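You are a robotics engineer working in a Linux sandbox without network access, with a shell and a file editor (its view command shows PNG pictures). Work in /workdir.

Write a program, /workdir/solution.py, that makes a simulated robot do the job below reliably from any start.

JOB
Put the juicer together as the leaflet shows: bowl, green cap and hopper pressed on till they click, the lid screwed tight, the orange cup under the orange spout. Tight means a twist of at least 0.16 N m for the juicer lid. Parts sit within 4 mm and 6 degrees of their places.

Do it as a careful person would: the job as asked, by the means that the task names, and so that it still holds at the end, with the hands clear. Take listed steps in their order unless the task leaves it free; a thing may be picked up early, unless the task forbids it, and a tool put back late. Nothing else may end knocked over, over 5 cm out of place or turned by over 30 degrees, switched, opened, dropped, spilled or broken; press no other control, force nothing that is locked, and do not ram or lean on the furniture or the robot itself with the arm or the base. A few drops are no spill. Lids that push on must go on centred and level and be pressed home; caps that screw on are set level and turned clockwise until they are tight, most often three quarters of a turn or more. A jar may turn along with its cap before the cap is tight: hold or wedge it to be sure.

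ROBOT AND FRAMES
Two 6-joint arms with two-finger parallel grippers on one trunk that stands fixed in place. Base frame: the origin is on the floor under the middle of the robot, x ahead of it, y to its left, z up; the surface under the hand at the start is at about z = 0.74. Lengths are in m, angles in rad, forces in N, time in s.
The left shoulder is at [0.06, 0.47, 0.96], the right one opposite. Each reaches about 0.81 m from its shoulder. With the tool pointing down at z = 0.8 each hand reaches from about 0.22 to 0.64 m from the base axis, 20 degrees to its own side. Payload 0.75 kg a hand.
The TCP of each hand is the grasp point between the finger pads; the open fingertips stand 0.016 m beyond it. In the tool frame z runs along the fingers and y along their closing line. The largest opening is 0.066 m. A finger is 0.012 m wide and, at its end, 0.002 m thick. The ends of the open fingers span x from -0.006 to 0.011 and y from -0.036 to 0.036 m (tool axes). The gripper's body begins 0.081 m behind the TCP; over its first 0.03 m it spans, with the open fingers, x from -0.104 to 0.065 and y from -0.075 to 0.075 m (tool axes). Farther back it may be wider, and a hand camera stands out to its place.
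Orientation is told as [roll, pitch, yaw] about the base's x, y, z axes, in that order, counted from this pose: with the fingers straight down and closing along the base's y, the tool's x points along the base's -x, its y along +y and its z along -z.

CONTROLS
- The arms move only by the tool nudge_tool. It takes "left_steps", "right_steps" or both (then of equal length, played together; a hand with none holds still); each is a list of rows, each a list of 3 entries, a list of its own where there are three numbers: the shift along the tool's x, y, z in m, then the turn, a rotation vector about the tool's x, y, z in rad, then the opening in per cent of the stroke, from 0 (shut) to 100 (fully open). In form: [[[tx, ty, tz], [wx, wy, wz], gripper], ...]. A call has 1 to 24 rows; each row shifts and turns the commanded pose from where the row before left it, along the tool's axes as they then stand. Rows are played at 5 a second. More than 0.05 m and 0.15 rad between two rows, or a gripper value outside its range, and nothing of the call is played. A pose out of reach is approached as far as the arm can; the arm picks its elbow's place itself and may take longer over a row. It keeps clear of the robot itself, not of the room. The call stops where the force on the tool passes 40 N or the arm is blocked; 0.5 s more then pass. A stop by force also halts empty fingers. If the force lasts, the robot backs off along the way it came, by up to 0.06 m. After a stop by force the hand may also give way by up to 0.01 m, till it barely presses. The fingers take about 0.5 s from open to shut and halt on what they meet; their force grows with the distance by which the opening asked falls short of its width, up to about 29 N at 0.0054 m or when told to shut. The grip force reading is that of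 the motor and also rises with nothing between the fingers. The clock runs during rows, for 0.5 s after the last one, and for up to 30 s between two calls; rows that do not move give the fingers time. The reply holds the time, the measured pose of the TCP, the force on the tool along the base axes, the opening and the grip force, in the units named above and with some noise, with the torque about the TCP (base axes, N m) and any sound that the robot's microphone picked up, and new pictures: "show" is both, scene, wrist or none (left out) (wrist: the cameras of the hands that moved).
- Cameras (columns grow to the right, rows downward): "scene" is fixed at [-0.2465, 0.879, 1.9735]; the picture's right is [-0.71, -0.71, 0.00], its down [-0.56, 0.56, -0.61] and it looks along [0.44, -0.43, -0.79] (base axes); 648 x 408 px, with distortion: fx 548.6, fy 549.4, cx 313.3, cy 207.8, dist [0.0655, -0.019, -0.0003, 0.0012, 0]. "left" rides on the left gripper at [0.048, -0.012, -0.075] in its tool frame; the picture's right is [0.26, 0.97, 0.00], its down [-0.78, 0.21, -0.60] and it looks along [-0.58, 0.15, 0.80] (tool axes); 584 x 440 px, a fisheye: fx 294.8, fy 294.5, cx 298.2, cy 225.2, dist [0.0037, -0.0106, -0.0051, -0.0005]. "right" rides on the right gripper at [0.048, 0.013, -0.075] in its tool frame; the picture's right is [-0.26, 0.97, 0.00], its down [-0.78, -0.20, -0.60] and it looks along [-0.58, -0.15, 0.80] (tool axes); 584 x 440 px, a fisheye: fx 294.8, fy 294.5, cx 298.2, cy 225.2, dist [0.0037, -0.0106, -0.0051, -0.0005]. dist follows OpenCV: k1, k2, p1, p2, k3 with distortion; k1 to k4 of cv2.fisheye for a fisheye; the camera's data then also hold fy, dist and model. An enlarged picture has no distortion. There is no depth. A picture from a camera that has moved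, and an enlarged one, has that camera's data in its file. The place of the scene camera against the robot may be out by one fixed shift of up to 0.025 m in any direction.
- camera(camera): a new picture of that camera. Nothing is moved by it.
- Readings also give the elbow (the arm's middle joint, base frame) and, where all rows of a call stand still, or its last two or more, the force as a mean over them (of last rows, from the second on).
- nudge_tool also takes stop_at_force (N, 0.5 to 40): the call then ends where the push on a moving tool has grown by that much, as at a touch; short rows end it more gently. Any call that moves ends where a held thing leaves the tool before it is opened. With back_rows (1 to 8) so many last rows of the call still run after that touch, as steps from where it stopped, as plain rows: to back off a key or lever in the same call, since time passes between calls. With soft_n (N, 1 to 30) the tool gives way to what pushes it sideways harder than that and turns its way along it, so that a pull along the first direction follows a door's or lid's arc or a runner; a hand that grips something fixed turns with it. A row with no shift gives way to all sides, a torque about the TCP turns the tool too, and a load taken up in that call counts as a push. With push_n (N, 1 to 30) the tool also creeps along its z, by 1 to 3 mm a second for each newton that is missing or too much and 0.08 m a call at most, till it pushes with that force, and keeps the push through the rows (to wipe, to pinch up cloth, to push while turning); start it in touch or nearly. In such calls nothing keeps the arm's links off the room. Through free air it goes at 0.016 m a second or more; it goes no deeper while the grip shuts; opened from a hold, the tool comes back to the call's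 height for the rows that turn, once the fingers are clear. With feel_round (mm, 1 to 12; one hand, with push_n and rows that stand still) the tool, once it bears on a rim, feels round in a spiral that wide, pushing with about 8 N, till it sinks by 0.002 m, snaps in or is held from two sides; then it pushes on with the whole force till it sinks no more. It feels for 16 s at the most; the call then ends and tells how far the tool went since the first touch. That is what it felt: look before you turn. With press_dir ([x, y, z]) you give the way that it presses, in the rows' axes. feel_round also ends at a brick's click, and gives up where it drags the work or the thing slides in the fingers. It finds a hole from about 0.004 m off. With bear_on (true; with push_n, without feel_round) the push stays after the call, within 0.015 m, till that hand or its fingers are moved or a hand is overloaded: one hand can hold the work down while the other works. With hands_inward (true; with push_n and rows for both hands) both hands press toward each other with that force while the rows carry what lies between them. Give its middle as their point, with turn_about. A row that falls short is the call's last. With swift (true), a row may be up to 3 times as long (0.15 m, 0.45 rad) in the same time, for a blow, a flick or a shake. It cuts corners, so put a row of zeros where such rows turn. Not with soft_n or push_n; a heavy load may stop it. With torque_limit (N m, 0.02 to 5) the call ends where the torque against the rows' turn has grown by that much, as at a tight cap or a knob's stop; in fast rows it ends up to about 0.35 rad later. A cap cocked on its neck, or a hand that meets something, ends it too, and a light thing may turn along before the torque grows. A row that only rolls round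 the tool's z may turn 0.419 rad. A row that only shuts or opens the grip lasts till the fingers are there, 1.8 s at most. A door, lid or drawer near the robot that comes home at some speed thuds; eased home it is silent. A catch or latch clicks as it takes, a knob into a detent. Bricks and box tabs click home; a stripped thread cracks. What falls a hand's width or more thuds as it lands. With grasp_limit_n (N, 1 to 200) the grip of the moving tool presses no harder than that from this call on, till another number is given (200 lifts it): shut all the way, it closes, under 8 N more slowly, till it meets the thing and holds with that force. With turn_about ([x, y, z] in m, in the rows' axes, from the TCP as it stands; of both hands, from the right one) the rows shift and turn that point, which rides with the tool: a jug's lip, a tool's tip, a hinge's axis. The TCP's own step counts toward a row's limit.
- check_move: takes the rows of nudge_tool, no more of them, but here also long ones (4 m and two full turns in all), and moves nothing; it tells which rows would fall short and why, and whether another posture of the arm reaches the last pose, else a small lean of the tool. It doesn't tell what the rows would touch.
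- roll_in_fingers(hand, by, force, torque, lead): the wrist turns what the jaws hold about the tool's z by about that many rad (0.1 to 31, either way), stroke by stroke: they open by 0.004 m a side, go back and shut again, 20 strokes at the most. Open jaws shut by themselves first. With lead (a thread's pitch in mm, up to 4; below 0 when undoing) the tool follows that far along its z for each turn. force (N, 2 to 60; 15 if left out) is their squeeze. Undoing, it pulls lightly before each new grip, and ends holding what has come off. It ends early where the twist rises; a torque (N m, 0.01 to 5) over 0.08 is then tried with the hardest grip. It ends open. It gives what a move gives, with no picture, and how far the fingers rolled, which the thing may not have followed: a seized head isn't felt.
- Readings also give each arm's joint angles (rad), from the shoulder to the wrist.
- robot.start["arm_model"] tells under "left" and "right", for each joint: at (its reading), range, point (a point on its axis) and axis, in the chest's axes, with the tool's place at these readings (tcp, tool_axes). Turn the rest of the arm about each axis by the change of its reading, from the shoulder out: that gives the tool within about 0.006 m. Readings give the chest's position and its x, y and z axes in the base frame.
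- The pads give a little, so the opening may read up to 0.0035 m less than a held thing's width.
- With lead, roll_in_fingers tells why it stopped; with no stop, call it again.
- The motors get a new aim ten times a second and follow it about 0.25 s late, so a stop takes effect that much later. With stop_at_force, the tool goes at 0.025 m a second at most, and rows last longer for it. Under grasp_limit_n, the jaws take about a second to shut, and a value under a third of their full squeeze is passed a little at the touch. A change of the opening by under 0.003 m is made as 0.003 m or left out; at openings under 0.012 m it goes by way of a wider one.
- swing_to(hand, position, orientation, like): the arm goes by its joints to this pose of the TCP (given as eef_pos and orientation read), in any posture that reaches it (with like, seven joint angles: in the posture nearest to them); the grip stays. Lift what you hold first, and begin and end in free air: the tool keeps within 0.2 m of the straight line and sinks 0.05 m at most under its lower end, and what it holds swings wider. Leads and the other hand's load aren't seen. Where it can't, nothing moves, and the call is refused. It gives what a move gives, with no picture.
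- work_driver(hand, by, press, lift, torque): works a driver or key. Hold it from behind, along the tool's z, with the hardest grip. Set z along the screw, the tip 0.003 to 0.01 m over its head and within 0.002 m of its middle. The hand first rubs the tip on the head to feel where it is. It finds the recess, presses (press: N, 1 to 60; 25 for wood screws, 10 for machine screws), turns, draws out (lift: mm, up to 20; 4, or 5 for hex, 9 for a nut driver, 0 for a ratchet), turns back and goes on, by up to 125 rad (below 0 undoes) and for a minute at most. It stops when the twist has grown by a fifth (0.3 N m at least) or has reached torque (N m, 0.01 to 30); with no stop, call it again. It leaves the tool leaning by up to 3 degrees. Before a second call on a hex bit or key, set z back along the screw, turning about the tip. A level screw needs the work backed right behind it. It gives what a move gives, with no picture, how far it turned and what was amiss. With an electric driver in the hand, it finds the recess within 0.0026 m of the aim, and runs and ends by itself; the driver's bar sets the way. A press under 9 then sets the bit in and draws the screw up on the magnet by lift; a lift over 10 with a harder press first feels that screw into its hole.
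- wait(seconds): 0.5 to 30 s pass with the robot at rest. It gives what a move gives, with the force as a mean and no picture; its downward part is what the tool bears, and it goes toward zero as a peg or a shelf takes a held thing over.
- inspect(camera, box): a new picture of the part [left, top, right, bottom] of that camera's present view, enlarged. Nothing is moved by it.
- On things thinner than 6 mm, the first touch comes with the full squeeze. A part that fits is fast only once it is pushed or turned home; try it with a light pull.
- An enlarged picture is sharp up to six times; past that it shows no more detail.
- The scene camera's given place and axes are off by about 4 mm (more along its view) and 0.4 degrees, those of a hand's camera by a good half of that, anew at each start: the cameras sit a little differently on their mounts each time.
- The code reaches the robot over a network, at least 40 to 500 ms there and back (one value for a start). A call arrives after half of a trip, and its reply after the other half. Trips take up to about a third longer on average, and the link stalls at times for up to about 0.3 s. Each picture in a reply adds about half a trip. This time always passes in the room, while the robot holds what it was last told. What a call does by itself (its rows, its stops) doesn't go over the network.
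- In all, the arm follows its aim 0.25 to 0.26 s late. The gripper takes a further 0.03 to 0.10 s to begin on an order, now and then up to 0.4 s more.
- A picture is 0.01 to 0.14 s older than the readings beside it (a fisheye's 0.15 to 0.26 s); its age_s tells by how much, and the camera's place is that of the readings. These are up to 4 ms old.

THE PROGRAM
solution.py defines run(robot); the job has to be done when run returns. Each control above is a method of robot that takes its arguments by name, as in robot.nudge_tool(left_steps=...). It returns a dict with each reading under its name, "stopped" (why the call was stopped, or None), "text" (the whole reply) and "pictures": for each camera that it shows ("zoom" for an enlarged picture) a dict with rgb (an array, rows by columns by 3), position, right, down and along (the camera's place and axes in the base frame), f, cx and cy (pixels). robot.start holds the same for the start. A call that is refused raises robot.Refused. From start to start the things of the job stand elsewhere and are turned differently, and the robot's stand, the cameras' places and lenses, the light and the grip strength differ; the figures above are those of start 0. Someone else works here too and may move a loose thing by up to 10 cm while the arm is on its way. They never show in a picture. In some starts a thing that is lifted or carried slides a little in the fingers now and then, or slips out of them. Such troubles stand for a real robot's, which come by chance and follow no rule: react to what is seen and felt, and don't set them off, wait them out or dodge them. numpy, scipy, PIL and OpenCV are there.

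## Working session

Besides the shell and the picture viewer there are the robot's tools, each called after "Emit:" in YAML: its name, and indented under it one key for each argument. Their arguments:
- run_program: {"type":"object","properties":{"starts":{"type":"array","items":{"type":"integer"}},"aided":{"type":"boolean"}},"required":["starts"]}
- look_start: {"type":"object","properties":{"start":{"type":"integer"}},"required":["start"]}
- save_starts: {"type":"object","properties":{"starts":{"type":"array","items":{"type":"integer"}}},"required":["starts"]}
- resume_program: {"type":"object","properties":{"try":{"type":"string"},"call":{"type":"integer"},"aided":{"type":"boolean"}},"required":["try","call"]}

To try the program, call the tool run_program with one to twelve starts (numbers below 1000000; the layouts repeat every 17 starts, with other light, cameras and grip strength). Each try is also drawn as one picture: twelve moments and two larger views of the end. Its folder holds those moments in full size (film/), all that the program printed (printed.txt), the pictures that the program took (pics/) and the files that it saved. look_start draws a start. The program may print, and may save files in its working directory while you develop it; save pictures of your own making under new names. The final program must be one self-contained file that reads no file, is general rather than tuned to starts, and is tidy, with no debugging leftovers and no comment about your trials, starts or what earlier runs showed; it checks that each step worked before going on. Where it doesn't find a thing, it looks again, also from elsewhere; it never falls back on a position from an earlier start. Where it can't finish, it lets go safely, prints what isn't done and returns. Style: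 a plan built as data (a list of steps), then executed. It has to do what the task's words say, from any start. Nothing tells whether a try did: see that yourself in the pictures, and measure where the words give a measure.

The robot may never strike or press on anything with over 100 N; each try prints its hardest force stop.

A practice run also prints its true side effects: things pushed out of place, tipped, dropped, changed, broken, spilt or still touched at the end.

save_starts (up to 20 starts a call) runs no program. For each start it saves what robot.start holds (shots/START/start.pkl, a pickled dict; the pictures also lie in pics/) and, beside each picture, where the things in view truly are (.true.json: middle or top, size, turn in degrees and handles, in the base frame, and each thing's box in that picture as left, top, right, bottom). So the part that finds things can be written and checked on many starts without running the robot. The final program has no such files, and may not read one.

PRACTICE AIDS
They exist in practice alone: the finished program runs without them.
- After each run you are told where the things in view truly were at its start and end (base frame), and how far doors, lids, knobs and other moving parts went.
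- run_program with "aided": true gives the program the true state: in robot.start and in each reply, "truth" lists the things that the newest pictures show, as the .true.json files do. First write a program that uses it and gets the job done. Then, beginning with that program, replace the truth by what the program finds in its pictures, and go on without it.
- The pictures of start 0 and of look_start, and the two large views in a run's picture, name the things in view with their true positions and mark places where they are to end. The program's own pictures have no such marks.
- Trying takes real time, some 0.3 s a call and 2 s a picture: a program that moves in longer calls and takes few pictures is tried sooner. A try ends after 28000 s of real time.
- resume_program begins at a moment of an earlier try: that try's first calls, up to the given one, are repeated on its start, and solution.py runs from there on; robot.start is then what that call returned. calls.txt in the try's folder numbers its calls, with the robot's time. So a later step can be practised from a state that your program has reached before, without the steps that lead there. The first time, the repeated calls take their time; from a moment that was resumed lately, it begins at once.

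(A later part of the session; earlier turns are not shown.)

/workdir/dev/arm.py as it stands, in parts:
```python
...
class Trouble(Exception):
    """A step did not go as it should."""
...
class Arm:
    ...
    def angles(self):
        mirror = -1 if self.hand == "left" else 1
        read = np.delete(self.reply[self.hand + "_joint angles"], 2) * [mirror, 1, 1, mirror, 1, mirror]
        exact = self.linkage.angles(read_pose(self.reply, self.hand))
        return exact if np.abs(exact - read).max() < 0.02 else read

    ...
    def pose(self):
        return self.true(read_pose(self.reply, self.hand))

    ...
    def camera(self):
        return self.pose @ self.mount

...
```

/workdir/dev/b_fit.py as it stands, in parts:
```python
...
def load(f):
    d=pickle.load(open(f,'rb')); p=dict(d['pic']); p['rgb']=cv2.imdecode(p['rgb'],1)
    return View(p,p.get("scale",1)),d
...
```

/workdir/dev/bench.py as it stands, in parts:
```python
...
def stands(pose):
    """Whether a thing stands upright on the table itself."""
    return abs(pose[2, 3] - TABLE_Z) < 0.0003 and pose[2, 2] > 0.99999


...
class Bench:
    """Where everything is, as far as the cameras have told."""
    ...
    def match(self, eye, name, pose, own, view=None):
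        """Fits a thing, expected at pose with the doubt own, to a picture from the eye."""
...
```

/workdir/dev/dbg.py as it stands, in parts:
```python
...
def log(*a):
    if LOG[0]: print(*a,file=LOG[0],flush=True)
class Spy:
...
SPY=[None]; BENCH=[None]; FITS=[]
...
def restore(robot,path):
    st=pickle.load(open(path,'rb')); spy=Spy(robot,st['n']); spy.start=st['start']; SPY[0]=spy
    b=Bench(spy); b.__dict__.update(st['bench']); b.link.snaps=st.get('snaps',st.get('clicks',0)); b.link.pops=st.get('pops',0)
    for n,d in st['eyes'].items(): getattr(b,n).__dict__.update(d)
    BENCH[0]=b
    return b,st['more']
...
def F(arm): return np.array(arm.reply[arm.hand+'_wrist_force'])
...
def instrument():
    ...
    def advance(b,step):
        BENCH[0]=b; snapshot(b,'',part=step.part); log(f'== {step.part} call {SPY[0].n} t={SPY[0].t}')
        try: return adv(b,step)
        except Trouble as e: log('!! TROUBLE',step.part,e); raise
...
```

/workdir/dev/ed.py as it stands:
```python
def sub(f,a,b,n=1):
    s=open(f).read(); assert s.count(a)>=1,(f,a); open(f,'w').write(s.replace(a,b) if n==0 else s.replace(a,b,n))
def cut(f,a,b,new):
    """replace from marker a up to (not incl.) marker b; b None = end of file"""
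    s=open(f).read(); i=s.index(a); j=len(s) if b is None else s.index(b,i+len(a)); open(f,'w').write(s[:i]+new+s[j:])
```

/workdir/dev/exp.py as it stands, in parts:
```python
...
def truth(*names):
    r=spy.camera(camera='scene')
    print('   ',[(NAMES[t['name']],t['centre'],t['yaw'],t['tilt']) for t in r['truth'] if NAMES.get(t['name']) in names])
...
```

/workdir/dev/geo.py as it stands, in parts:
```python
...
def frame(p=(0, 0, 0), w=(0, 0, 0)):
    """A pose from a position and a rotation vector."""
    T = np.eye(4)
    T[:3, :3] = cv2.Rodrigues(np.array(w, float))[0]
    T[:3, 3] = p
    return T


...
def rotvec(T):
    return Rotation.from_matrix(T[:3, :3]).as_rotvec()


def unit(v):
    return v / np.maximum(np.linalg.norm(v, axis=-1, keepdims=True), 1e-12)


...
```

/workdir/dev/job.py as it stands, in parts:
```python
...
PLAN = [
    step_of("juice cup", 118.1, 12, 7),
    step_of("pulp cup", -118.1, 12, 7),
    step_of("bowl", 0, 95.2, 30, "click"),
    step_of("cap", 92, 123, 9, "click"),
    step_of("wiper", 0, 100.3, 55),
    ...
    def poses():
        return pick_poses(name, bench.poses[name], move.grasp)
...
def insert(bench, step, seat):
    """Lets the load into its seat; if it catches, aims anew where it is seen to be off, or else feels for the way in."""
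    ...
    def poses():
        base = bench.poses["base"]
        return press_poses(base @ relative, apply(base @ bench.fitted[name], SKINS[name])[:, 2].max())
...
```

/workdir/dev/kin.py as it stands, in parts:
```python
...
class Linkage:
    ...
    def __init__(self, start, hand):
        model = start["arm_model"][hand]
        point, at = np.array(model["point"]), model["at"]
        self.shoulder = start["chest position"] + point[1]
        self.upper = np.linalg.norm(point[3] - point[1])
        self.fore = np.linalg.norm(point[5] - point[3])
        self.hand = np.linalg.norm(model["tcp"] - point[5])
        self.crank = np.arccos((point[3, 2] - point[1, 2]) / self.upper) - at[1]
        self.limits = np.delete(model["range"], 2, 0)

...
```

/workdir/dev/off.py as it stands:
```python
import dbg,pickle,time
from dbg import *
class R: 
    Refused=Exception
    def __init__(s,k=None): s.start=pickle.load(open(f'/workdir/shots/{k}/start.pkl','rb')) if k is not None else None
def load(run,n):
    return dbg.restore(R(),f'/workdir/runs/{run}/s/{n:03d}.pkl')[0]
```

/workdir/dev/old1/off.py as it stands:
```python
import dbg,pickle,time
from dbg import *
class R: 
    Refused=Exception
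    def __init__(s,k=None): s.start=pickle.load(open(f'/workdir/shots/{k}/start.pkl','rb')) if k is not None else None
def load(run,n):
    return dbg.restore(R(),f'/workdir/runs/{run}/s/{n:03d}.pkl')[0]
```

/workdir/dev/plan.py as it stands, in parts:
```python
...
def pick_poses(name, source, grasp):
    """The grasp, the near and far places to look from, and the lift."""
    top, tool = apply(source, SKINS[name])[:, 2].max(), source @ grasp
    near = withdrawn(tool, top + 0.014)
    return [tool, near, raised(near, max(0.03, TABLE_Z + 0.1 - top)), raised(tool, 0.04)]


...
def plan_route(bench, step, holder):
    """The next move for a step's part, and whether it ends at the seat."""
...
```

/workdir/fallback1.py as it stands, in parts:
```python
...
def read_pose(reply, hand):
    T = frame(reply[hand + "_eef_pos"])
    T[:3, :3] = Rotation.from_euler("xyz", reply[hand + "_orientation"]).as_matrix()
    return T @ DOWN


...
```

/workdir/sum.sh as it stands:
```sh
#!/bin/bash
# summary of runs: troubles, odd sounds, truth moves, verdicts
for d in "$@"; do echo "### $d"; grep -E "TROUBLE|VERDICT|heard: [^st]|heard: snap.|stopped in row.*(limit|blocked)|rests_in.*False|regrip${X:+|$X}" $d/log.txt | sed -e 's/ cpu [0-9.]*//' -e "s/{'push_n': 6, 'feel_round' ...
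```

Emit:
run_program:
  starts: [51,52,53,54,55,56]
  aided: true

```text
start 51: the program ran to its end; ended at 695 s after 446 calls; force stops 0; side effects: none; picture: runs/046_start51/film.png
truly, at the start (base frame, m): juicer base middle [0.459, 0.206, 0.802], turned -2.0 degrees; juice cup middle [0.324, 0.031, 0.779], turned 159.0 degrees; pulp cup middle [0.317, -0.076, 0.779], turned -30.0 degrees; wiper frame middle [0.658, 0.704, 0.775], turned -154.0 degrees; juicer strainer middle [0.559, -0.015, 0.782], turned -88.0 degrees; juicer auger middle [0.449, 0.015, 0.787], turned -95.0 degrees; food pusher middle [0.343, -0.195, 0.786], turned -55.0 degrees; juicer bowl middle [0.375, 0.602, 0.77], turned -76.0 degrees; drip stop cap middle [0.458, -0.198, 0.751], turned -151.0 degrees; juicer lid middle [0.598, 0.482, 0.792], turned 166.0 degrees; juicer hopper middle [0.58, -0.209, 0.758], turned -85.0 degrees
truly, at the end (base frame, m): juicer base middle [0.459, 0.206, 0.802], turned -2.0 degrees; juice cup middle [0.578, 0.201, 0.791], turned -158.0 degrees; pulp cup middle [0.342, 0.21, 0.791], turned 28.0 degrees; wiper frame middle [0.459, 0.207, 0.875], turned -114.0 degrees; juicer strainer middle [0.459, 0.206, 0.883], turned -108.0 degrees; juicer auger middle [0.459, 0.206, 0.891], turned -82.0 degrees; food pusher middle [0.46, 0.205, 0.995], turned -13.0 degrees; juicer bowl middle [0.462, 0.217, 0.865], turned -2.0 degrees; drip stop cap middle [0.55, 0.202, 0.874], turned -63.0 degrees; juicer lid middle [0.459, 0.206, 0.938], turned 108.0 degrees; juicer hopper middle [0.459, 0.206, 0.997], turned 36.0 degrees
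The juicer is put together.

start 52: the program ran to its end; ended at 654 s after 458 calls; force stops 0; side effects: none; picture: runs/046_start52/film.png
truly, at the start (base frame, m): juicer base middle [0.468, 0.276, 0.802], turned 177.0 degrees; juice cup middle [0.359, -0.018, 0.779], turned 17.0 degrees; pulp cup middle [0.433, -0.269, 0.779], turned 125.0 degrees; wiper frame middle [0.653, 0.679, 0.775], turned 0.0 degrees; juicer strainer middle [0.578, 0.072, 0.782], turned 118.0 degrees; juicer auger middle [0.315, -0.114, 0.787], turned -127.0 degrees; food pusher middle [0.444, 0.028, 0.786], turned 16.0 degrees; juicer bowl middle [0.397, 0.642, 0.77], turned -87.0 degrees; drip stop cap middle [0.457, -0.084, 0.751], turned 49.0 degrees; juicer lid middle [0.576, 0.491, 0.792], turned -19.0 degrees; juicer hopper middle [0.614, -0.13, 0.758], turned 23.0 degrees
truly, at the end (base frame, m): juicer base middle [0.468, 0.276, 0.802], turned 176.0 degrees; juice cup middle [0.352, 0.285, 0.791], turned 88.0 degrees; pulp cup middle [0.587, 0.27, 0.791], turned -146.0 degrees; wiper frame middle [0.468, 0.276, 0.875], turned 55.0 degrees; juicer strainer middle [0.468, 0.276, 0.883], turned 24.0 degrees; juicer auger middle [0.469, 0.278, 0.891], turned -99.0 degrees; food pusher middle [0.468, 0.277, 0.995], turned 28.0 degrees; juicer bowl middle [0.464, 0.265, 0.865], turned 177.0 degrees; drip stop cap middle [0.376, 0.282, 0.874], turned 51.0 degrees; juicer lid middle [0.468, 0.276, 0.938], turned -66.0 degrees; juicer hopper middle [0.468, 0.276, 0.997], turned 57.0 degrees
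The juicer is put together.

start 53: the program ran to its end; ended at 774 s after 512 calls; force stops 0; side effects: none; picture: runs/046_start53/film.png
truly, at the start (base frame, m): juicer base middle [0.397, 0.1, 0.802], turned -90.0 degrees; juice cup middle [0.241, -0.283, 0.779], turned 111.0 degrees; pulp cup middle [0.367, -0.377, 0.779], turned 58.0 degrees; wiper frame middle [0.543, 0.502, 0.775], turned -5.0 degrees; juicer strainer middle [0.364, -0.256, 0.782], turned -95.0 degrees; juicer auger middle [0.253, -0.415, 0.787], turned -158.0 degrees; food pusher middle [0.245, 0.027, 0.786], turned -33.0 degrees; juicer bowl middle [0.28, 0.401, 0.77], turned -74.0 degrees; drip stop cap middle [0.271, 0.176, 0.751], turned 21.0 degrees; juicer lid middle [0.472, 0.345, 0.792], turned -176.0 degrees; juicer hopper middle [0.522, -0.228, 0.758], turned -106.0 degrees; juicer leaflet middle [0.706, 0.141, 0.873], turned -96.0 degrees
truly, at the end (base frame, m): juicer base middle [0.397, 0.1, 0.802], turned -90.0 degrees; juice cup middle [0.397, -0.017, 0.791], turned 49.0 degrees; pulp cup middle [0.399, 0.217, 0.791], turned -17.0 degrees; wiper frame middle [0.398, 0.098, 0.875], turned -69.0 degrees; juicer strainer middle [0.398, 0.099, 0.883], turned -109.0 degrees; juicer auger middle [0.397, 0.1, 0.891], turned -98.0 degrees; food pusher middle [0.398, 0.099, 0.995], turned -62.0 degrees; juicer bowl middle [0.409, 0.097, 0.865], turned -91.0 degrees; drip stop cap middle [0.396, 0.008, 0.874], turned 56.0 degrees; juicer lid middle [0.397, 0.1, 0.938], turned 128.0 degrees; juicer hopper middle [0.397, 0.1, 0.997], turned -15.0 degrees
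The juicer is put together.

start 54: the program ran to its end; ended at 619 s after 328 calls; force stops 0; side effects: none; picture: runs/046_start54/film.png
truly, at the start (base frame, m): juicer base middle [0.346, 0.349, 0.802], turned -4.0 degrees; juice cup middle [0.363, -0.088, 0.779], turned 126.0 degrees; pulp cup middle [0.238, -0.048, 0.779], turned 116.0 degrees; wiper frame middle [0.433, 0.765, 0.775], turned 45.0 degrees; juicer strainer middle [0.409, 0.091, 0.782], turned 107.0 degrees; juicer auger middle [0.282, 0.175, 0.787], turned -178.0 degrees; food pusher middle [0.383, 0.204, 0.786], turned 29.0 degrees; juicer bowl middle [0.255, 0.634, 0.77], turned 94.0 degrees; drip stop cap middle [0.452, 0.201, 0.751], turned -76.0 degrees; juicer lid middle [0.495, 0.551, 0.792], turned 107.0 degrees; juicer hopper middle [0.567, -0.096, 0.758], turned -133.0 degrees
truly, at the end (base frame, m): juicer base middle [0.346, 0.349, 0.802], turned -4.0 degrees; juice cup middle [0.361, -0.085, 0.779], turned 126.0 degrees; pulp cup middle [0.238, -0.048, 0.779], turned 116.0 degrees; wiper frame middle [0.433, 0.765, 0.775], turned 45.0 degrees; juicer strainer middle [0.409, 0.091, 0.782], turned 107.0 degrees; juicer auger middle [0.282, 0.175, 0.787], turned -178.0 degrees; food pusher middle [0.383, 0.204, 0.786], turned 29.0 degrees; juicer bowl middle [0.255, 0.634, 0.77], turned 94.0 degrees; drip stop cap middle [0.452, 0.201, 0.751], turned -76.0 degrees; juicer lid middle [0.495, 0.551, 0.792], turned 107.0 degrees; juicer hopper middle [0.567, -0.096, 0.758], turned -133.0 degrees
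juice cup: the juice cup is not in the fingers
juice cup: the juice cup is not in the fingers
juice cup: the juice cup is not in the fingers
juice cup: the juice cup is not in the fingers
juice cup: the juice cup is not in the fingers
juice cup: the juice cup is not in the fingers
juice cup: the juice cup is not in the fingers
juice cup: the juice cup is not in the fingers
juice cup: the juice cup is not in the fingers
juice cup: the juice cup is not in the fingers
Not done (too many troubles): juice cup, pulp cup, bowl, cap, wiper, strainer, auger, lid, hopper, pusher
The left hand stays where it is: the juice cup is not in the fingers

start 55: the program ran to its end; ended at 582 s after 433 calls; force stops 0; side effects: none; picture: runs/046_start55/film.png
truly, at the start (base frame, m): juicer base middle [0.465, 0.301, 0.802], turned -90.0 degrees; juice cup middle [0.313, 0.404, 0.779], turned 40.0 degrees; pulp cup middle [0.277, -0.057, 0.779], turned -163.0 degrees; wiper frame middle [0.515, 0.7, 0.775], turned 141.0 degrees; juicer strainer middle [0.627, 0.056, 0.782], turned 97.0 degrees; juicer auger middle [0.351, 0.046, 0.787], turned -48.0 degrees; food pusher middle [0.485, 0.084, 0.786], turned 74.0 degrees; juicer bowl middle [0.3, 0.626, 0.77], turned 93.0 degrees; drip stop cap middle [0.44, -0.178, 0.751], turned -28.0 degrees; juicer lid middle [0.525, 0.544, 0.792], turned -90.0 degrees; juicer hopper middle [0.626, -0.091, 0.758], turned 43.0 degrees
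truly, at the end (base frame, m): juicer base middle [0.465, 0.301, 0.802], turned -90.0 degrees; juice cup middle [0.466, 0.183, 0.791], turned -20.0 degrees; pulp cup middle [0.465, 0.418, 0.791], turned -164.0 degrees; wiper frame middle [0.463, 0.301, 0.875], turned 95.0 degrees; juicer strainer middle [0.465, 0.302, 0.883], turned -162.0 degrees; juicer auger middle [0.464, 0.302, 0.891], turned -19.0 degrees; food pusher middle [0.465, 0.3, 0.995], turned 90.0 degrees; juicer bowl middle [0.477, 0.298, 0.865], turned -89.0 degrees; drip stop cap middle [0.466, 0.209, 0.874], turned -13.0 degrees; juicer lid middle [0.465, 0.301, 0.938], turned -149.0 degrees; juicer hopper middle [0.465, 0.301, 0.997], turned 167.0 degrees
The juicer is put together.

start 56: the program ran to its end; ended at 824 s after 507 calls; force stops 0; side effects: none; picture: runs/046_start56/film.png
truly, at the start (base frame, m): juicer base middle [0.478, 0.297, 0.802], turned -92.0 degrees; juice cup middle [0.327, 0.181, 0.779], turned 43.0 degrees; pulp cup middle [0.464, -0.247, 0.779], turned 115.0 degrees; wiper frame middle [0.63, 0.726, 0.775], turned -92.0 degrees; juicer strainer middle [0.574, 0.053, 0.782], turned 15.0 degrees; juicer auger middle [0.463, 0.032, 0.787], turned -167.0 degrees; food pusher middle [0.41, -0.117, 0.786], turned 107.0 degrees; juicer bowl middle [0.432, 0.707, 0.77], turned 89.0 degrees; drip stop cap middle [0.343, 0.431, 0.751], turned 91.0 degrees; juicer lid middle [0.63, 0.561, 0.792], turned 99.0 degrees; juicer hopper middle [0.663, -0.136, 0.758], turned 137.0 degrees
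truly, at the end (base frame, m): juicer base middle [0.478, 0.297, 0.802], turned -92.0 degrees; juice cup middle [0.474, 0.177, 0.791], turned 27.0 degrees; pulp cup middle [0.483, 0.413, 0.791], turned 146.0 degrees; wiper frame middle [0.477, 0.297, 0.875], turned 117.0 degrees; juicer strainer middle [0.478, 0.296, 0.883], turned 89.0 degrees; juicer auger middle [0.479, 0.296, 0.891], turned -140.0 degrees; food pusher middle [0.477, 0.296, 0.995], turned 151.0 degrees; juicer bowl middle [0.49, 0.293, 0.865], turned -92.0 degrees; drip stop cap middle [0.475, 0.205, 0.874], turned 14.0 degrees; juicer lid middle [0.478, 0.297, 0.938], turned -97.0 degrees; juicer hopper middle [0.478, 0.297, 0.997], turned 157.0 degrees
pulp cup: the pulp cup is not in the fingers
The juicer is put together.
```

```bash
cd /workdir/runs; ../sum.sh 046_* | uniq -c | cut -c5-| head -40; sed -n 1,200p 046_start54/log.txt | grep -n -A22 -m1 "plan_route" | cut -c1-200; grep -B8 -A3 "not in the" 046_start56/log.txt | cut -c1-200
```

```text
  1 ### 046_start51
  1 VERDICT OK [] snaps 3 t 694.7 
  1 ### 046_start52
  1   rests_in [179 t=247.8] False 10.2 REL cap est [-0.7 -0.5  3.2] true [ 1.8 -0.5  0. ] tilt 10
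  1 VERDICT OK [] snaps 3 t 653.6 
  1 ### 046_start53
  1   rests_in [95 t=127.1] False 1.4 REL juice cup est [ 4.4 -5.7  6.1] true [ 2.6 -7.9  4. ] tilt 2
  1 VERDICT OK [] snaps 3 t 774.1 
  1 ### 046_start54
  1      10 !! juice cup the juice cup is not in the fingers
  1 VERDICT FAIL ['juice cup [-102.8 -425.8  -12. ] tilt 0', 'pulp cup [   9.8 -405.2  -12. ] tilt 0', 'bowl [-78.3 282.9 -95.2] tilt 0', 'cap [  14.2 -14
  1 ### 046_start55
  1 VERDICT OK [] snaps 3 t 581.9 
  1 ### 046_start56
  1 !! pulp cup the pulp cup is not in the fingers
  1   rests_in [207 t=328.2] False 5.3 REL cap est [0.3 0.9 2.7] true [ 0.4 -1.1  1. ] tilt 5
  1   rests_in [421 t=676.2] False 1.3 REL hopper est [ 2.1 -1.3 12.1] true [ 1.  -4.  10.8] tilt 1
  1 VERDICT OK [] snaps 3 t 823.9 
43:  plan_route [26 t=35.1] cpu 0.1 left cost 1.08 direct True tilt 24 target [464.2 337.6 752. ] 0
44-   [28] sight juice cup 0.98 n=185 d=[3.1 9.9 4.1] [-0.   1.   0.2]
45-   [29] review strainer 0.87 n=458 d=[ 0.2 -0.8 -2.5] [0. 0. 0.]
46-   [29] review hopper 0.79 n=414 d=[-0.1 -0.4 -1.4] [ 0.  0. -0.]
47-   [34] sight juice cup 0.97 n=320 d=[ 0.1 -0.9  1.7] [-0.2  0.5  0.2]
48-!! TROUBLE juice cup the juice cup is not in the fingers
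49-  recover [44 t=68.9] cpu 0.0 
50-== juice cup call 44 t=68.9
51-   [48] seek juice cup 0.94 n=267 d=[-2.1 -1.7 -2.9] [ 0.  0. -0.]
52-  seek [48 t=76.5] cpu 0.4 juice cup False merit 0.74 score 0.94 share 1.00
53-   [49] seek juice cup 0.50 n=193 d=[3.2 6.2 2.4] [ 5.1 -3.5 -0.1]
54-   [50] seek juice cup 0.94 n=267 d=[-2.2 -8.5 -8.5] [-0.3 -0.  -0.1]
55-  seek [50 t=76.5] cpu 1.6 juice cup True merit 0.80 score 0.94 share 1.00
56-  scan [50 t=76.5] cpu 2.0 missing ['juice cup'] juic [-2, -6, 0] tilt 0/0
57-   [52] sight pulp cup 0.94 n=174 d=[ 2.4 24.9  2.8] [ 2.4  0.3 -2.7]
58-   [54] seek juice cup 0.78 n=520 d=[-0.3 -0.7  0.9] [-0.2 -0.  -0.1]
59-  seek [54 t=83.4] cpu 0.6 juice cup False merit 0.49 score 0.78 share 1.00
60-   [55] seek juice cup 0.78 n=471 d=[-1.   5.7 -5.3] [-0.3  0.   0.8]
61-   [56] seek juice cup 0.64 n=391 d=[11.7 -6.2 23.3] [-8.9 -8.7 -0.2]
62-  seek [56 t=83.4] cpu 4.6 juice cup True merit 0.48 score 0.78 share 1.00
63-  scan [56 t=83.4] cpu 5.4 missing [] juic [-3, -7]
64-== juice cup call 56 t=83.4
65-  plan_route [56 t=83.4] cpu 0.1 left cost 1.07 direct True tilt 24 target [464.2 337.6 752. ] 0
   [74] sight pulp cup 0.93 n=208 d=[ 2.9  8.1 -1. ] [ 0.2 -0.3  0. ]
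   [75] review base 0.72 n=1149 d=[ 0.2  0.3 -0.2] [ 0.1  0.  -0.1]
   [75] review strainer 0.88 n=231 d=[ 0.4 -0.3 -2.4] [0.1 0.  0. ]
   [75] review auger 0.77 n=105 d=[ 1.7  0.4 -2.8] [ 0.1 -0.   0. ]
   [77] sight pulp cup 0.92 n=319 d=[0.5 0.2 0.4] [-0. -0.  0.]
   [82 t=135.2] {'stop_at_force': 12} stopped in row 3 (left hand): the force on the tool changed by as much as was asked; the commanded pose now lies on the row's line, as far along as the tool got [
   [83 t=137.3] {'stop_at_force': 16} stopped in row 2 (left hand): the force on the tool changed by as much as was asked; the commanded pose now lies on the row's line, as far along as the tool got [
   TRUTH pulp cup [0.385, 0.005, 0.781] -> [0.404, 0.023, 0.784] yaw 144.0->-129.0 tilt 13
!! TROUBLE pulp cup the pulp cup is not in the fingers
  recover [89 t=147.8] cpu 0.0 
== pulp cup call 89 t=147.8
   [92] seek pulp cup 0.93 n=246 d=[ 5.  -2.3 -2.9] [ 0.1 -0.1  0. ]
```

```bash
cd /workdir/runs; python - <<'E'
import re,glob,collections,numpy as np
S=collections.defaultdict(list)
for f in glob.glob('0[34]*/log.txt'):
    p=None
    for l in open(f):
        m=re.match(r'== (.*) call',l)
        if m: p=m[1]
        m=re.match(r'  pick .* w ([\d.]+) f ([\d.]+)',l)
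        if m and float(m[2])>3 and float(m[1])<0.0655: S[p].append(float(m[1])*1000)
for p,v in S.items(): print(p,len(v),np.percentile(v,[0,5,25,50,75,95,100]).round(1))
E
sed -n 34,46p 046_start54/calls.txt; python - <<'E'
import pickle,sys
sys.path.insert(0,'/workdir/dev')
import dbg
st=pickle.load(open('/workdir/runs/046_start54/s/044.pkl','rb')); print({k:v for k,v in st['eyes']['left']['reply'].items() if k.startswith('left')})
E
ls 046_start54/film 046_start54/o | head -40
```

```text
juice cup 49 [53.  55.8 56.3 56.8 57.5 57.8 58. ]
pulp cup 53 [53.6 55.9 57.  57.6 57.8 58.  58.5]
bowl 29 [1.3 1.3 1.4 1.6 2.3 2.6 2.7]
cap 41 [19.9 20.2 20.4 20.7 20.9 21.1 21.4]
wiper 28 [3.4 3.5 3.6 4.5 4.8 4.9 5. ]
strainer 38 [ 5.9  6.   7.   7.8  8.8 10.4 55.8]
auger 24 [18.8 18.9 19.  19.  19.1 19.2 19.2]
lid 21 [43.7 43.7 43.9 44.4 44.8 45.1 45.2]
hopper 36 [0.  0.  0.3 0.8 1.2 1.4 1.6]
pusher 25 [22.8 23.  23.2 23.4 23.5 23.8 23.8]
None 19 [ 1.3  1.4  4.   7.8 19.8 46.4 57.1]
34 50.1 s inspect
35 51.8 s nudge_tool
36 53.0 s nudge_tool
37 54.3 s nudge_tool
38 55.6 s nudge_tool
39 60.3 s nudge_tool
40 61.7 s nudge_tool
41 64.2 s nudge_tool
42 65.3 s nudge_tool
43 66.8 s nudge_tool
44 68.9 s nudge_tool
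45 72.8 s nudge_tool
46 76.5 s nudge_tool
{'left_eef_pos': [0.3341, -0.0136, 0.9678], 'left_orientation': [0.093, 0.428, 1.672], 'left_wrist_force': [2.5, -3.3, -2.3], 'left_wrist_torque': [-0.17, -0.09, 0.08], 'left_gripper_width': 0.0655, 'left_finger_force': 0.0, 'left_joint angles': [0.953, 0.492, 0.0, 1.237, 0.325, 1.101, 2.501], 'left_elbow': [0.173, 0.312, 1.196], "left joints allow a turn about the tool's z of": [5.411, -0.524]}
046_start54/film:
00_0s.png
01_27s.png
02_54s.png
03_89s.png
04_112s.png
05_147s.png
06_190s.png
07_244s.png
08_303s.png
09_426s.png
10_531s.png
11_619s.png

046_start54/o:
005_seek_base.jpg
006_seek_base.jpg
007_seek_bowl.jpg
008_seek_lid.jpg
009_seek_wiper.jpg
010_seek_strainer.jpg
011_seek_hopper.jpg
012_seek_juicecup.jpg
013_seek_auger.jpg
014_seek_auger.jpg
015_seek_cap.jpg
016_seek_pusher.jpg
016_seek_pusher.pkl
017_seek_pusher.jpg
017_seek_pusher.pkl
018_seek_pusher.jpg
018_seek_pusher.pkl
019_seek_pusher.jpg
020_seek_pulpcup.jpg
021_seek_leaflet.jpg
023_calibrate_tips.jpg
024_anchor_base.jpg
024_anchor_base2.jpg
024_anchor_base3.jpg
025_review_auger2.jpg
```

```bash
cd /workdir; cat > solution.py <<'E'
import sys; sys.path.insert(0,'/workdir/dev')
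import dbg
from dbg import *
def run(robot):
    instrument()
    b,more=restore(robot,'/workdir/runs/046_start54/s/026.pkl')
    n=A.Arm.nudge
    def nudge(s,rows,**o):
        r=n(s,rows,**o); print(len(rows),o,'w',s.width,'f',s.reply['left_finger_force'],'F',F(s),'z',round(s.pose[2,3],4)); return r
    A.Arm.nudge=nudge
    try: J.advance(b,PLAN[0])
    except Trouble as e: print(e)
    r=SPY[0].camera(camera='left'); cv2.imwrite('/workdir/v/a.png',r['pictures']['left']['rgb'][...,::-1]); print(SPY[0].truth['juice cup'], b.left.pose[:3,3]*1000)
E
```

```text
(no output)
```

Emit:
resume_program:
  try: "046_start54"
  call: 26
  aided: true

```text
start 54: the program ran to its end; ended at 64 s after 16 calls; force stops 0; side effects: none; picture: runs/047_start54/film.png
truly, at the start (base frame, m): juicer base middle [0.346, 0.349, 0.802], turned -4.0 degrees; juice cup middle [0.363, -0.088, 0.779], turned 126.0 degrees; pulp cup middle [0.238, -0.048, 0.779], turned 116.0 degrees; wiper frame middle [0.433, 0.765, 0.775], turned 45.0 degrees; juicer strainer middle [0.409, 0.091, 0.782], turned 107.0 degrees; juicer auger middle [0.282, 0.175, 0.787], turned -178.0 degrees; food pusher middle [0.383, 0.204, 0.786], turned 29.0 degrees; juicer bowl middle [0.255, 0.634, 0.77], turned 94.0 degrees; drip stop cap middle [0.452, 0.201, 0.751], turned -76.0 degrees; juicer lid middle [0.495, 0.551, 0.792], turned 107.0 degrees; juicer hopper middle [0.567, -0.096, 0.758], turned -133.0 degrees
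truly, at the end (base frame, m): juicer base middle [0.346, 0.349, 0.802], turned -4.0 degrees; juice cup middle [0.363, -0.088, 0.779], turned 126.0 degrees; pulp cup middle [0.238, -0.048, 0.779], turned 116.0 degrees; wiper frame middle [0.433, 0.765, 0.775], turned 45.0 degrees; juicer strainer middle [0.409, 0.091, 0.782], turned 107.0 degrees; juicer auger middle [0.282, 0.175, 0.787], turned -178.0 degrees; food pusher middle [0.383, 0.204, 0.786], turned 29.0 degrees; juicer bowl middle [0.255, 0.634, 0.77], turned 94.0 degrees; drip stop cap middle [0.452, 0.201, 0.751], turned -76.0 degrees; juicer lid middle [0.495, 0.551, 0.792], turned 107.0 degrees; juicer hopper middle [0.567, -0.096, 0.758], turned -133.0 degrees
19 {} w 0.066 f 0.0 F [-0.7  0.8  1.3] z 0.8655
4 {} w 0.066 f 0.0 F [-5.1  6.7 -0.1] z 0.8745
3 {} w 0.066 f 0.1 F [-4.   6.4  0.8] z 0.873
3 {} w 0.066 f 0.0 F [-4.9  8.  -0.5] z 0.8733
3 {} w 0.066 f 0.1 F [-3.9  6.3  0.7] z 0.8726
3 {} w 0.066 f 0.0 F [-5.7  6.4  0.2] z 0.8725
3 {} w 0.066 f 0.0 F [-4.8  6.8  0.3] z 0.8743
3 {} w 0.066 f 0.1 F [-5.   5.7  1.4] z 0.8724
3 {} w 0.066 f 0.0 F [-4.5  7.5  0.2] z 0.8727
6 {'stop_at_force': 12} w 0.066 f 0.1 F [-3.6  7.5  0.7] z 0.8371
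2 {'grasp_limit_n': 200} w 0.0 f 22.0 F [-3.7  4.6  1.4] z 0.8375
9 {} w 0.0 f 21.7 F [ 0.2 -0.4 -3.2] z 0.9002
the juice cup is not in the fingers
{'name': 'juice cup', 'centre': [0.363, -0.088, 0.779], 'size': [0.06, 0.06, 0.078], 'yaw': 126.0, 'tilt': 0, 'foot_top_z': [0.74, 0.818]} [342.4 -60.8 900.2]
```

```bash
cd /workdir/dev; python - <<'E'
from off import *
for n in (26,56):
    b=load('046_start54',n); print(b.poses['juice cup'].round(4)*1000, stands(b.poses['juice cup']), b.left.shift*1000, np.degrees(rotvec(np.block([[b.left.skew,np.zeros((3,1))],[np.zeros((1,3)),np.ones((1,1))]]))))
    m,d=plan_route(b,PLAN[0],None); print(m.grip, [ (T[:3,3]*1000).round() for T in pick_poses('juice cup',b.poses['juice cup'],m.grasp)])
E
grep -n "juice cup" ../runs/046_start54/log.txt | head -8 | cut -c1-200; cat ../runs/047_start54/log.txt | cut -c1-200
```

```text
[[1000.     0.     0.   360.6]
 [  -0.  1000.     0.   -93.7]
 [  -0.    -0.  1000.   740. ]
 [   0.     0.     0.  1000. ]] True [ 1.3 -0.2 -0.1] [ 3.6 -0.6 -3.2]
Grip(offset=0, height=71, lean=0, width=57, opening=66, force=200, short=0) [array([361., -87., 809.]), array([361., -71., 847.]), array([361., -71., 877.]), array([361., -87., 849.])]
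[[1000.     0.    -0.   359.6]
 [  -0.  1000.     0.   -94.6]
 [   0.    -0.  1000.   740. ]
 [   0.     0.     0.  1000. ]] True [  5.8 -10.2  -6.3] [ 4.9 -1.2 -3.6]
Grip(offset=0, height=71, lean=0, width=57, opening=66, force=200, short=0) [array([360., -88., 809.]), array([360., -72., 847.]), array([360., -72., 877.]), array([360., -88., 849.])]
1:== juice cup call 0 t=0
15:   [12] seek juice cup 0.94 n=267 d=[-0.1 -2.3 -2.8] [ 0.  0. -0.]
16:  seek [12 t=11.4] cpu 0.5 juice cup False merit 0.73 score 0.94 share 1.00
42:== juice cup call 26 t=35.1
44:   [28] sight juice cup 0.98 n=185 d=[3.1 9.9 4.1] [-0.   1.   0.2]
47:   [34] sight juice cup 0.97 n=320 d=[ 0.1 -0.9  1.7] [-0.2  0.5  0.2]
48:!! TROUBLE juice cup the juice cup is not in the fingers
50:== juice cup call 44 t=68.9
== juice cup call 26 t=0
  plan_route [26 t=0] cpu 0.1 left cost 1.08 direct True tilt 24 target [464.2 337.6 752. ] 0
   [28] sight juice cup 0.97 n=183 d=[ 3.4 10.2  4.1] [0.  0.8 0.2]
   [29] review strainer 0.87 n=458 d=[ 0.2 -0.9 -2.6] [0. 0. 0.]
   [29] review hopper 0.79 n=414 d=[-0.1 -0.4 -1.4] [ 0.  0. -0.]
   [34] sight juice cup 0.96 n=322 d=[-0.1 -1.7  1.8] [-0.3  0.6  0.3]
!! TROUBLE juice cup the juice cup is not in the fingers
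```

View /workdir/v/a.png

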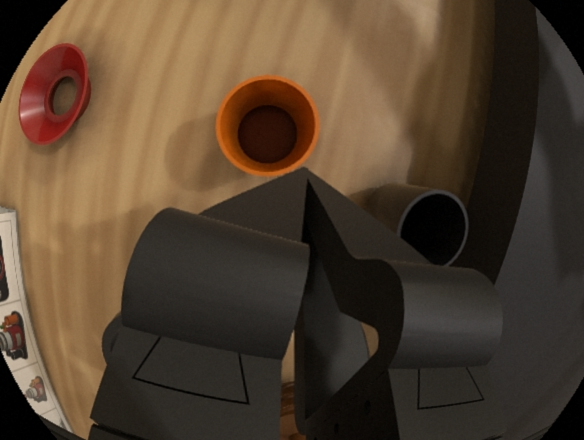

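```bash
cd /workdir; cat > solution.py <<'E'
import sys; sys.path.insert(0,'/workdir/dev')
import dbg
from dbg import *
def run(robot):
    instrument(); np.set_printoptions(precision=3)
    b,more=restore(robot,'/workdir/runs/046_start54/s/026.pkl')
    n=A.Arm.nudge; cnt=[0]
    def nudge(s,rows,**o):
        cnt[0]+=1
        if cnt[0]>4: raise Trouble('x')
        P=read_pose(s.reply,s.hand); Q=P
        for r in rows: Q=Q@frame(r[0],r[1])
        print('before',P[:3,3],'sum',(Q-P)[:3,3],'lead',s.lead,'ang',s.angles,'fk',s.linkage.pose(s.angles)[:3,3])
        r=n(s,rows,**o); print('  after',read_pose(s.reply,s.hand)[:3,3],s.reply['left_joint angles'],s.linkage.angles(read_pose(s.reply,s.hand)))
        if cnt[0]==2: print(s.reply['text'])
        return r
    A.Arm.nudge=nudge
    try: J.advance(b,PLAN[0])
    except Trouble as e: print(e)
E
```

```text
(no output)
```

Emit:
resume_program:
  try: "046_start54"
  call: 26
  aided: true

```text
start 54: the program ran to its end; ended at 48 s after 6 calls; force stops 0; side effects: none; picture: runs/048_start54/film.png
truly, at the start (base frame, m): juicer base middle [0.346, 0.349, 0.802], turned -4.0 degrees; juice cup middle [0.363, -0.088, 0.779], turned 126.0 degrees; pulp cup middle [0.238, -0.048, 0.779], turned 116.0 degrees; wiper frame middle [0.433, 0.765, 0.775], turned 45.0 degrees; juicer strainer middle [0.409, 0.091, 0.782], turned 107.0 degrees; juicer auger middle [0.282, 0.175, 0.787], turned -178.0 degrees; food pusher middle [0.383, 0.204, 0.786], turned 29.0 degrees; juicer bowl middle [0.255, 0.634, 0.77], turned 94.0 degrees; drip stop cap middle [0.452, 0.201, 0.751], turned -76.0 degrees; juicer lid middle [0.495, 0.551, 0.792], turned 107.0 degrees; juicer hopper middle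 [0.567, -0.096, 0.758], turned -133.0 degrees
truly, at the end (base frame, m): juicer base middle [0.346, 0.349, 0.802], turned -4.0 degrees; juice cup middle [0.363, -0.088, 0.779], turned 126.0 degrees; pulp cup middle [0.238, -0.048, 0.779], turned 116.0 degrees; wiper frame middle [0.433, 0.765, 0.775], turned 45.0 degrees; juicer strainer middle [0.409, 0.091, 0.782], turned 107.0 degrees; juicer auger middle [0.282, 0.175, 0.787], turned -178.0 degrees; food pusher middle [0.383, 0.204, 0.786], turned 29.0 degrees; juicer bowl middle [0.255, 0.634, 0.77], turned 94.0 degrees; drip stop cap middle [0.452, 0.201, 0.751], turned -76.0 degrees; juicer lid middle [0.495, 0.551, 0.792], turned 107.0 degrees; juicer hopper middle [0.567, -0.096, 0.758], turned -133.0 degrees
before [0.328 0.384 1.022] sum [ 0.001 -0.443 -0.16 ] lead [ 0.002 -0.015  0.007 -0.002  0.004  0.003] ang [-0.295 -0.23   1.95  -0.024  1.445  0.124] fk [0.359 0.374 1.021]
  after [ 0.333 -0.054  0.866] [1.007, 0.709, 0.0, 1.206, 0.318, 0.901, 2.494] [-1.008  0.6    1.317 -0.316  0.898 -2.495]
before [ 0.333 -0.054  0.866] sum [0.024 0.01  0.017] lead [-0.002  0.015  0.007 -0.002 -0.004  0.003] ang [-1.007  0.709  1.206 -0.318  0.901 -2.494] fk [ 0.344 -0.07   0.839]
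  after [ 0.354 -0.044  0.879] [0.956, 0.696, 0.0, 1.19, 0.358, 0.934, 2.431] [-0.956  0.589  1.298 -0.358  0.934 -2.432]
t: 45.6
left_eef_pos: [0.3539, -0.0442, 0.8792]
left_orientation: [0.078, 0.444, 1.661]
left_wrist_force: [-5.5, 7.1, -0.2]
left_wrist_torque: [-0.09, -0.14, 0.05]
left_gripper_width: 0.066
left_finger_force: 0.0
left_joint angles: [0.956, 0.696, 0.0, 1.19, 0.358, 0.934, 2.431]
left_elbow: [0.197, 0.275, 1.1519]
right_eef_pos: [-0.1185, -0.1974, 0.9683]
right_orientation: [-0.023, 0.002, 2.15]
right_wrist_force: [-1.6, 0.9, 0.1]
right_wrist_torque: [0.0, 0.02, 0.0]
right_gripper_width: 0.066
right_finger_force: 0.1
right_joint angles: [2.164, -0.059, 0.0, 1.951, -0.024, 1.251, 0.021]
right_elbow: [0.037, -0.435, 1.2629]
left joints allow a turn about the tool's z of: [5.411, -0.524]
chest position: [0.0, -0.0001, 0.9601]
chest axes: [[1.0, 0.0, 0.0], [0.0, 1.0, 0.0], [0.0, 0.0, 1.0]]
before [ 0.354 -0.044  0.879] sum [ 0.001 -0.002  0.002] lead [ 0.002  0.015  0.    -0.002  0.004  0.003] ang [-0.956  0.696  1.19  -0.358  0.934 -2.431] fk [ 0.365 -0.06   0.853]
  after [ 0.354 -0.044  0.88 ] [0.955, 0.693, 0.0, 1.194, 0.365, 0.927, 2.428] [-0.955  0.587  1.301 -0.364  0.928 -2.428]
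before [ 0.354 -0.044  0.88 ] sum [-0.001  0.002 -0.003] lead [ 0.001  0.015 -0.007 -0.002 -0.001 -0.   ] ang [-0.955  0.693  1.194 -0.365  0.927 -2.428] fk [ 0.365 -0.061  0.854]
  after [ 0.354 -0.043  0.878] [0.955, 0.693, 0.0, 1.197, 0.358, 0.929, 2.431] [-0.955  0.586  1.305 -0.357  0.929 -2.432]
x
```

```bash
cd /workdir/dev; python - <<'E'
from ed import *
sub('kin.py','''        self.crank = np.arccos((point[3, 2] - point[1, 2]) / self.upper) - at[1]
''','''        elbow, outward = point[3] - point[1], unit((point[5] - point[1])[:2])
        self.crank = np.arctan2(elbow[:2] @ outward, elbow[2]) - at[1]
''')
E
cp stub.txt ../solution.py; ls ../shots | tr '\n' ' '
python - <<'E'
from off import *
import os
out=[]
for k in sorted(map(int,os.listdir('/workdir/shots'))):
    b=Bench(R(k))
    for a in b.arms:
        mirror=-1 if a.hand=='left' else 1
        read=np.delete(a.reply[a.hand+"_joint angles"],2)*[mirror,1,1,mirror,1,mirror]
        out.append((np.abs(a.linkage.angles(read_pose(a.reply,a.hand))-read).max(),a.linkage.crank,read[1],a.linkage.upper,a.linkage.fore,a.linkage.hand,*a.linkage.shoulder*(1,-mirror,1),*a.pose[:3,3]*(1,-mirror,1)))
np.set_printoptions(precision=4); out=np.array(out); print(out.min(0)); print(out.max(0))
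E
```

```text
0 1 10 11 12 13 14 15 16 2 3 4 5 6 7 8 9 [ 0.0005  0.1958 -0.18    0.3058  0.2999  0.1997  0.0598  0.4699  0.9598  0.264   0.0011  0.9778]
[0.0032 0.1962 0.866  0.3059 0.3001 0.1998 0.0601 0.4701 0.9602 0.4283 0.7059 1.114 ]
```

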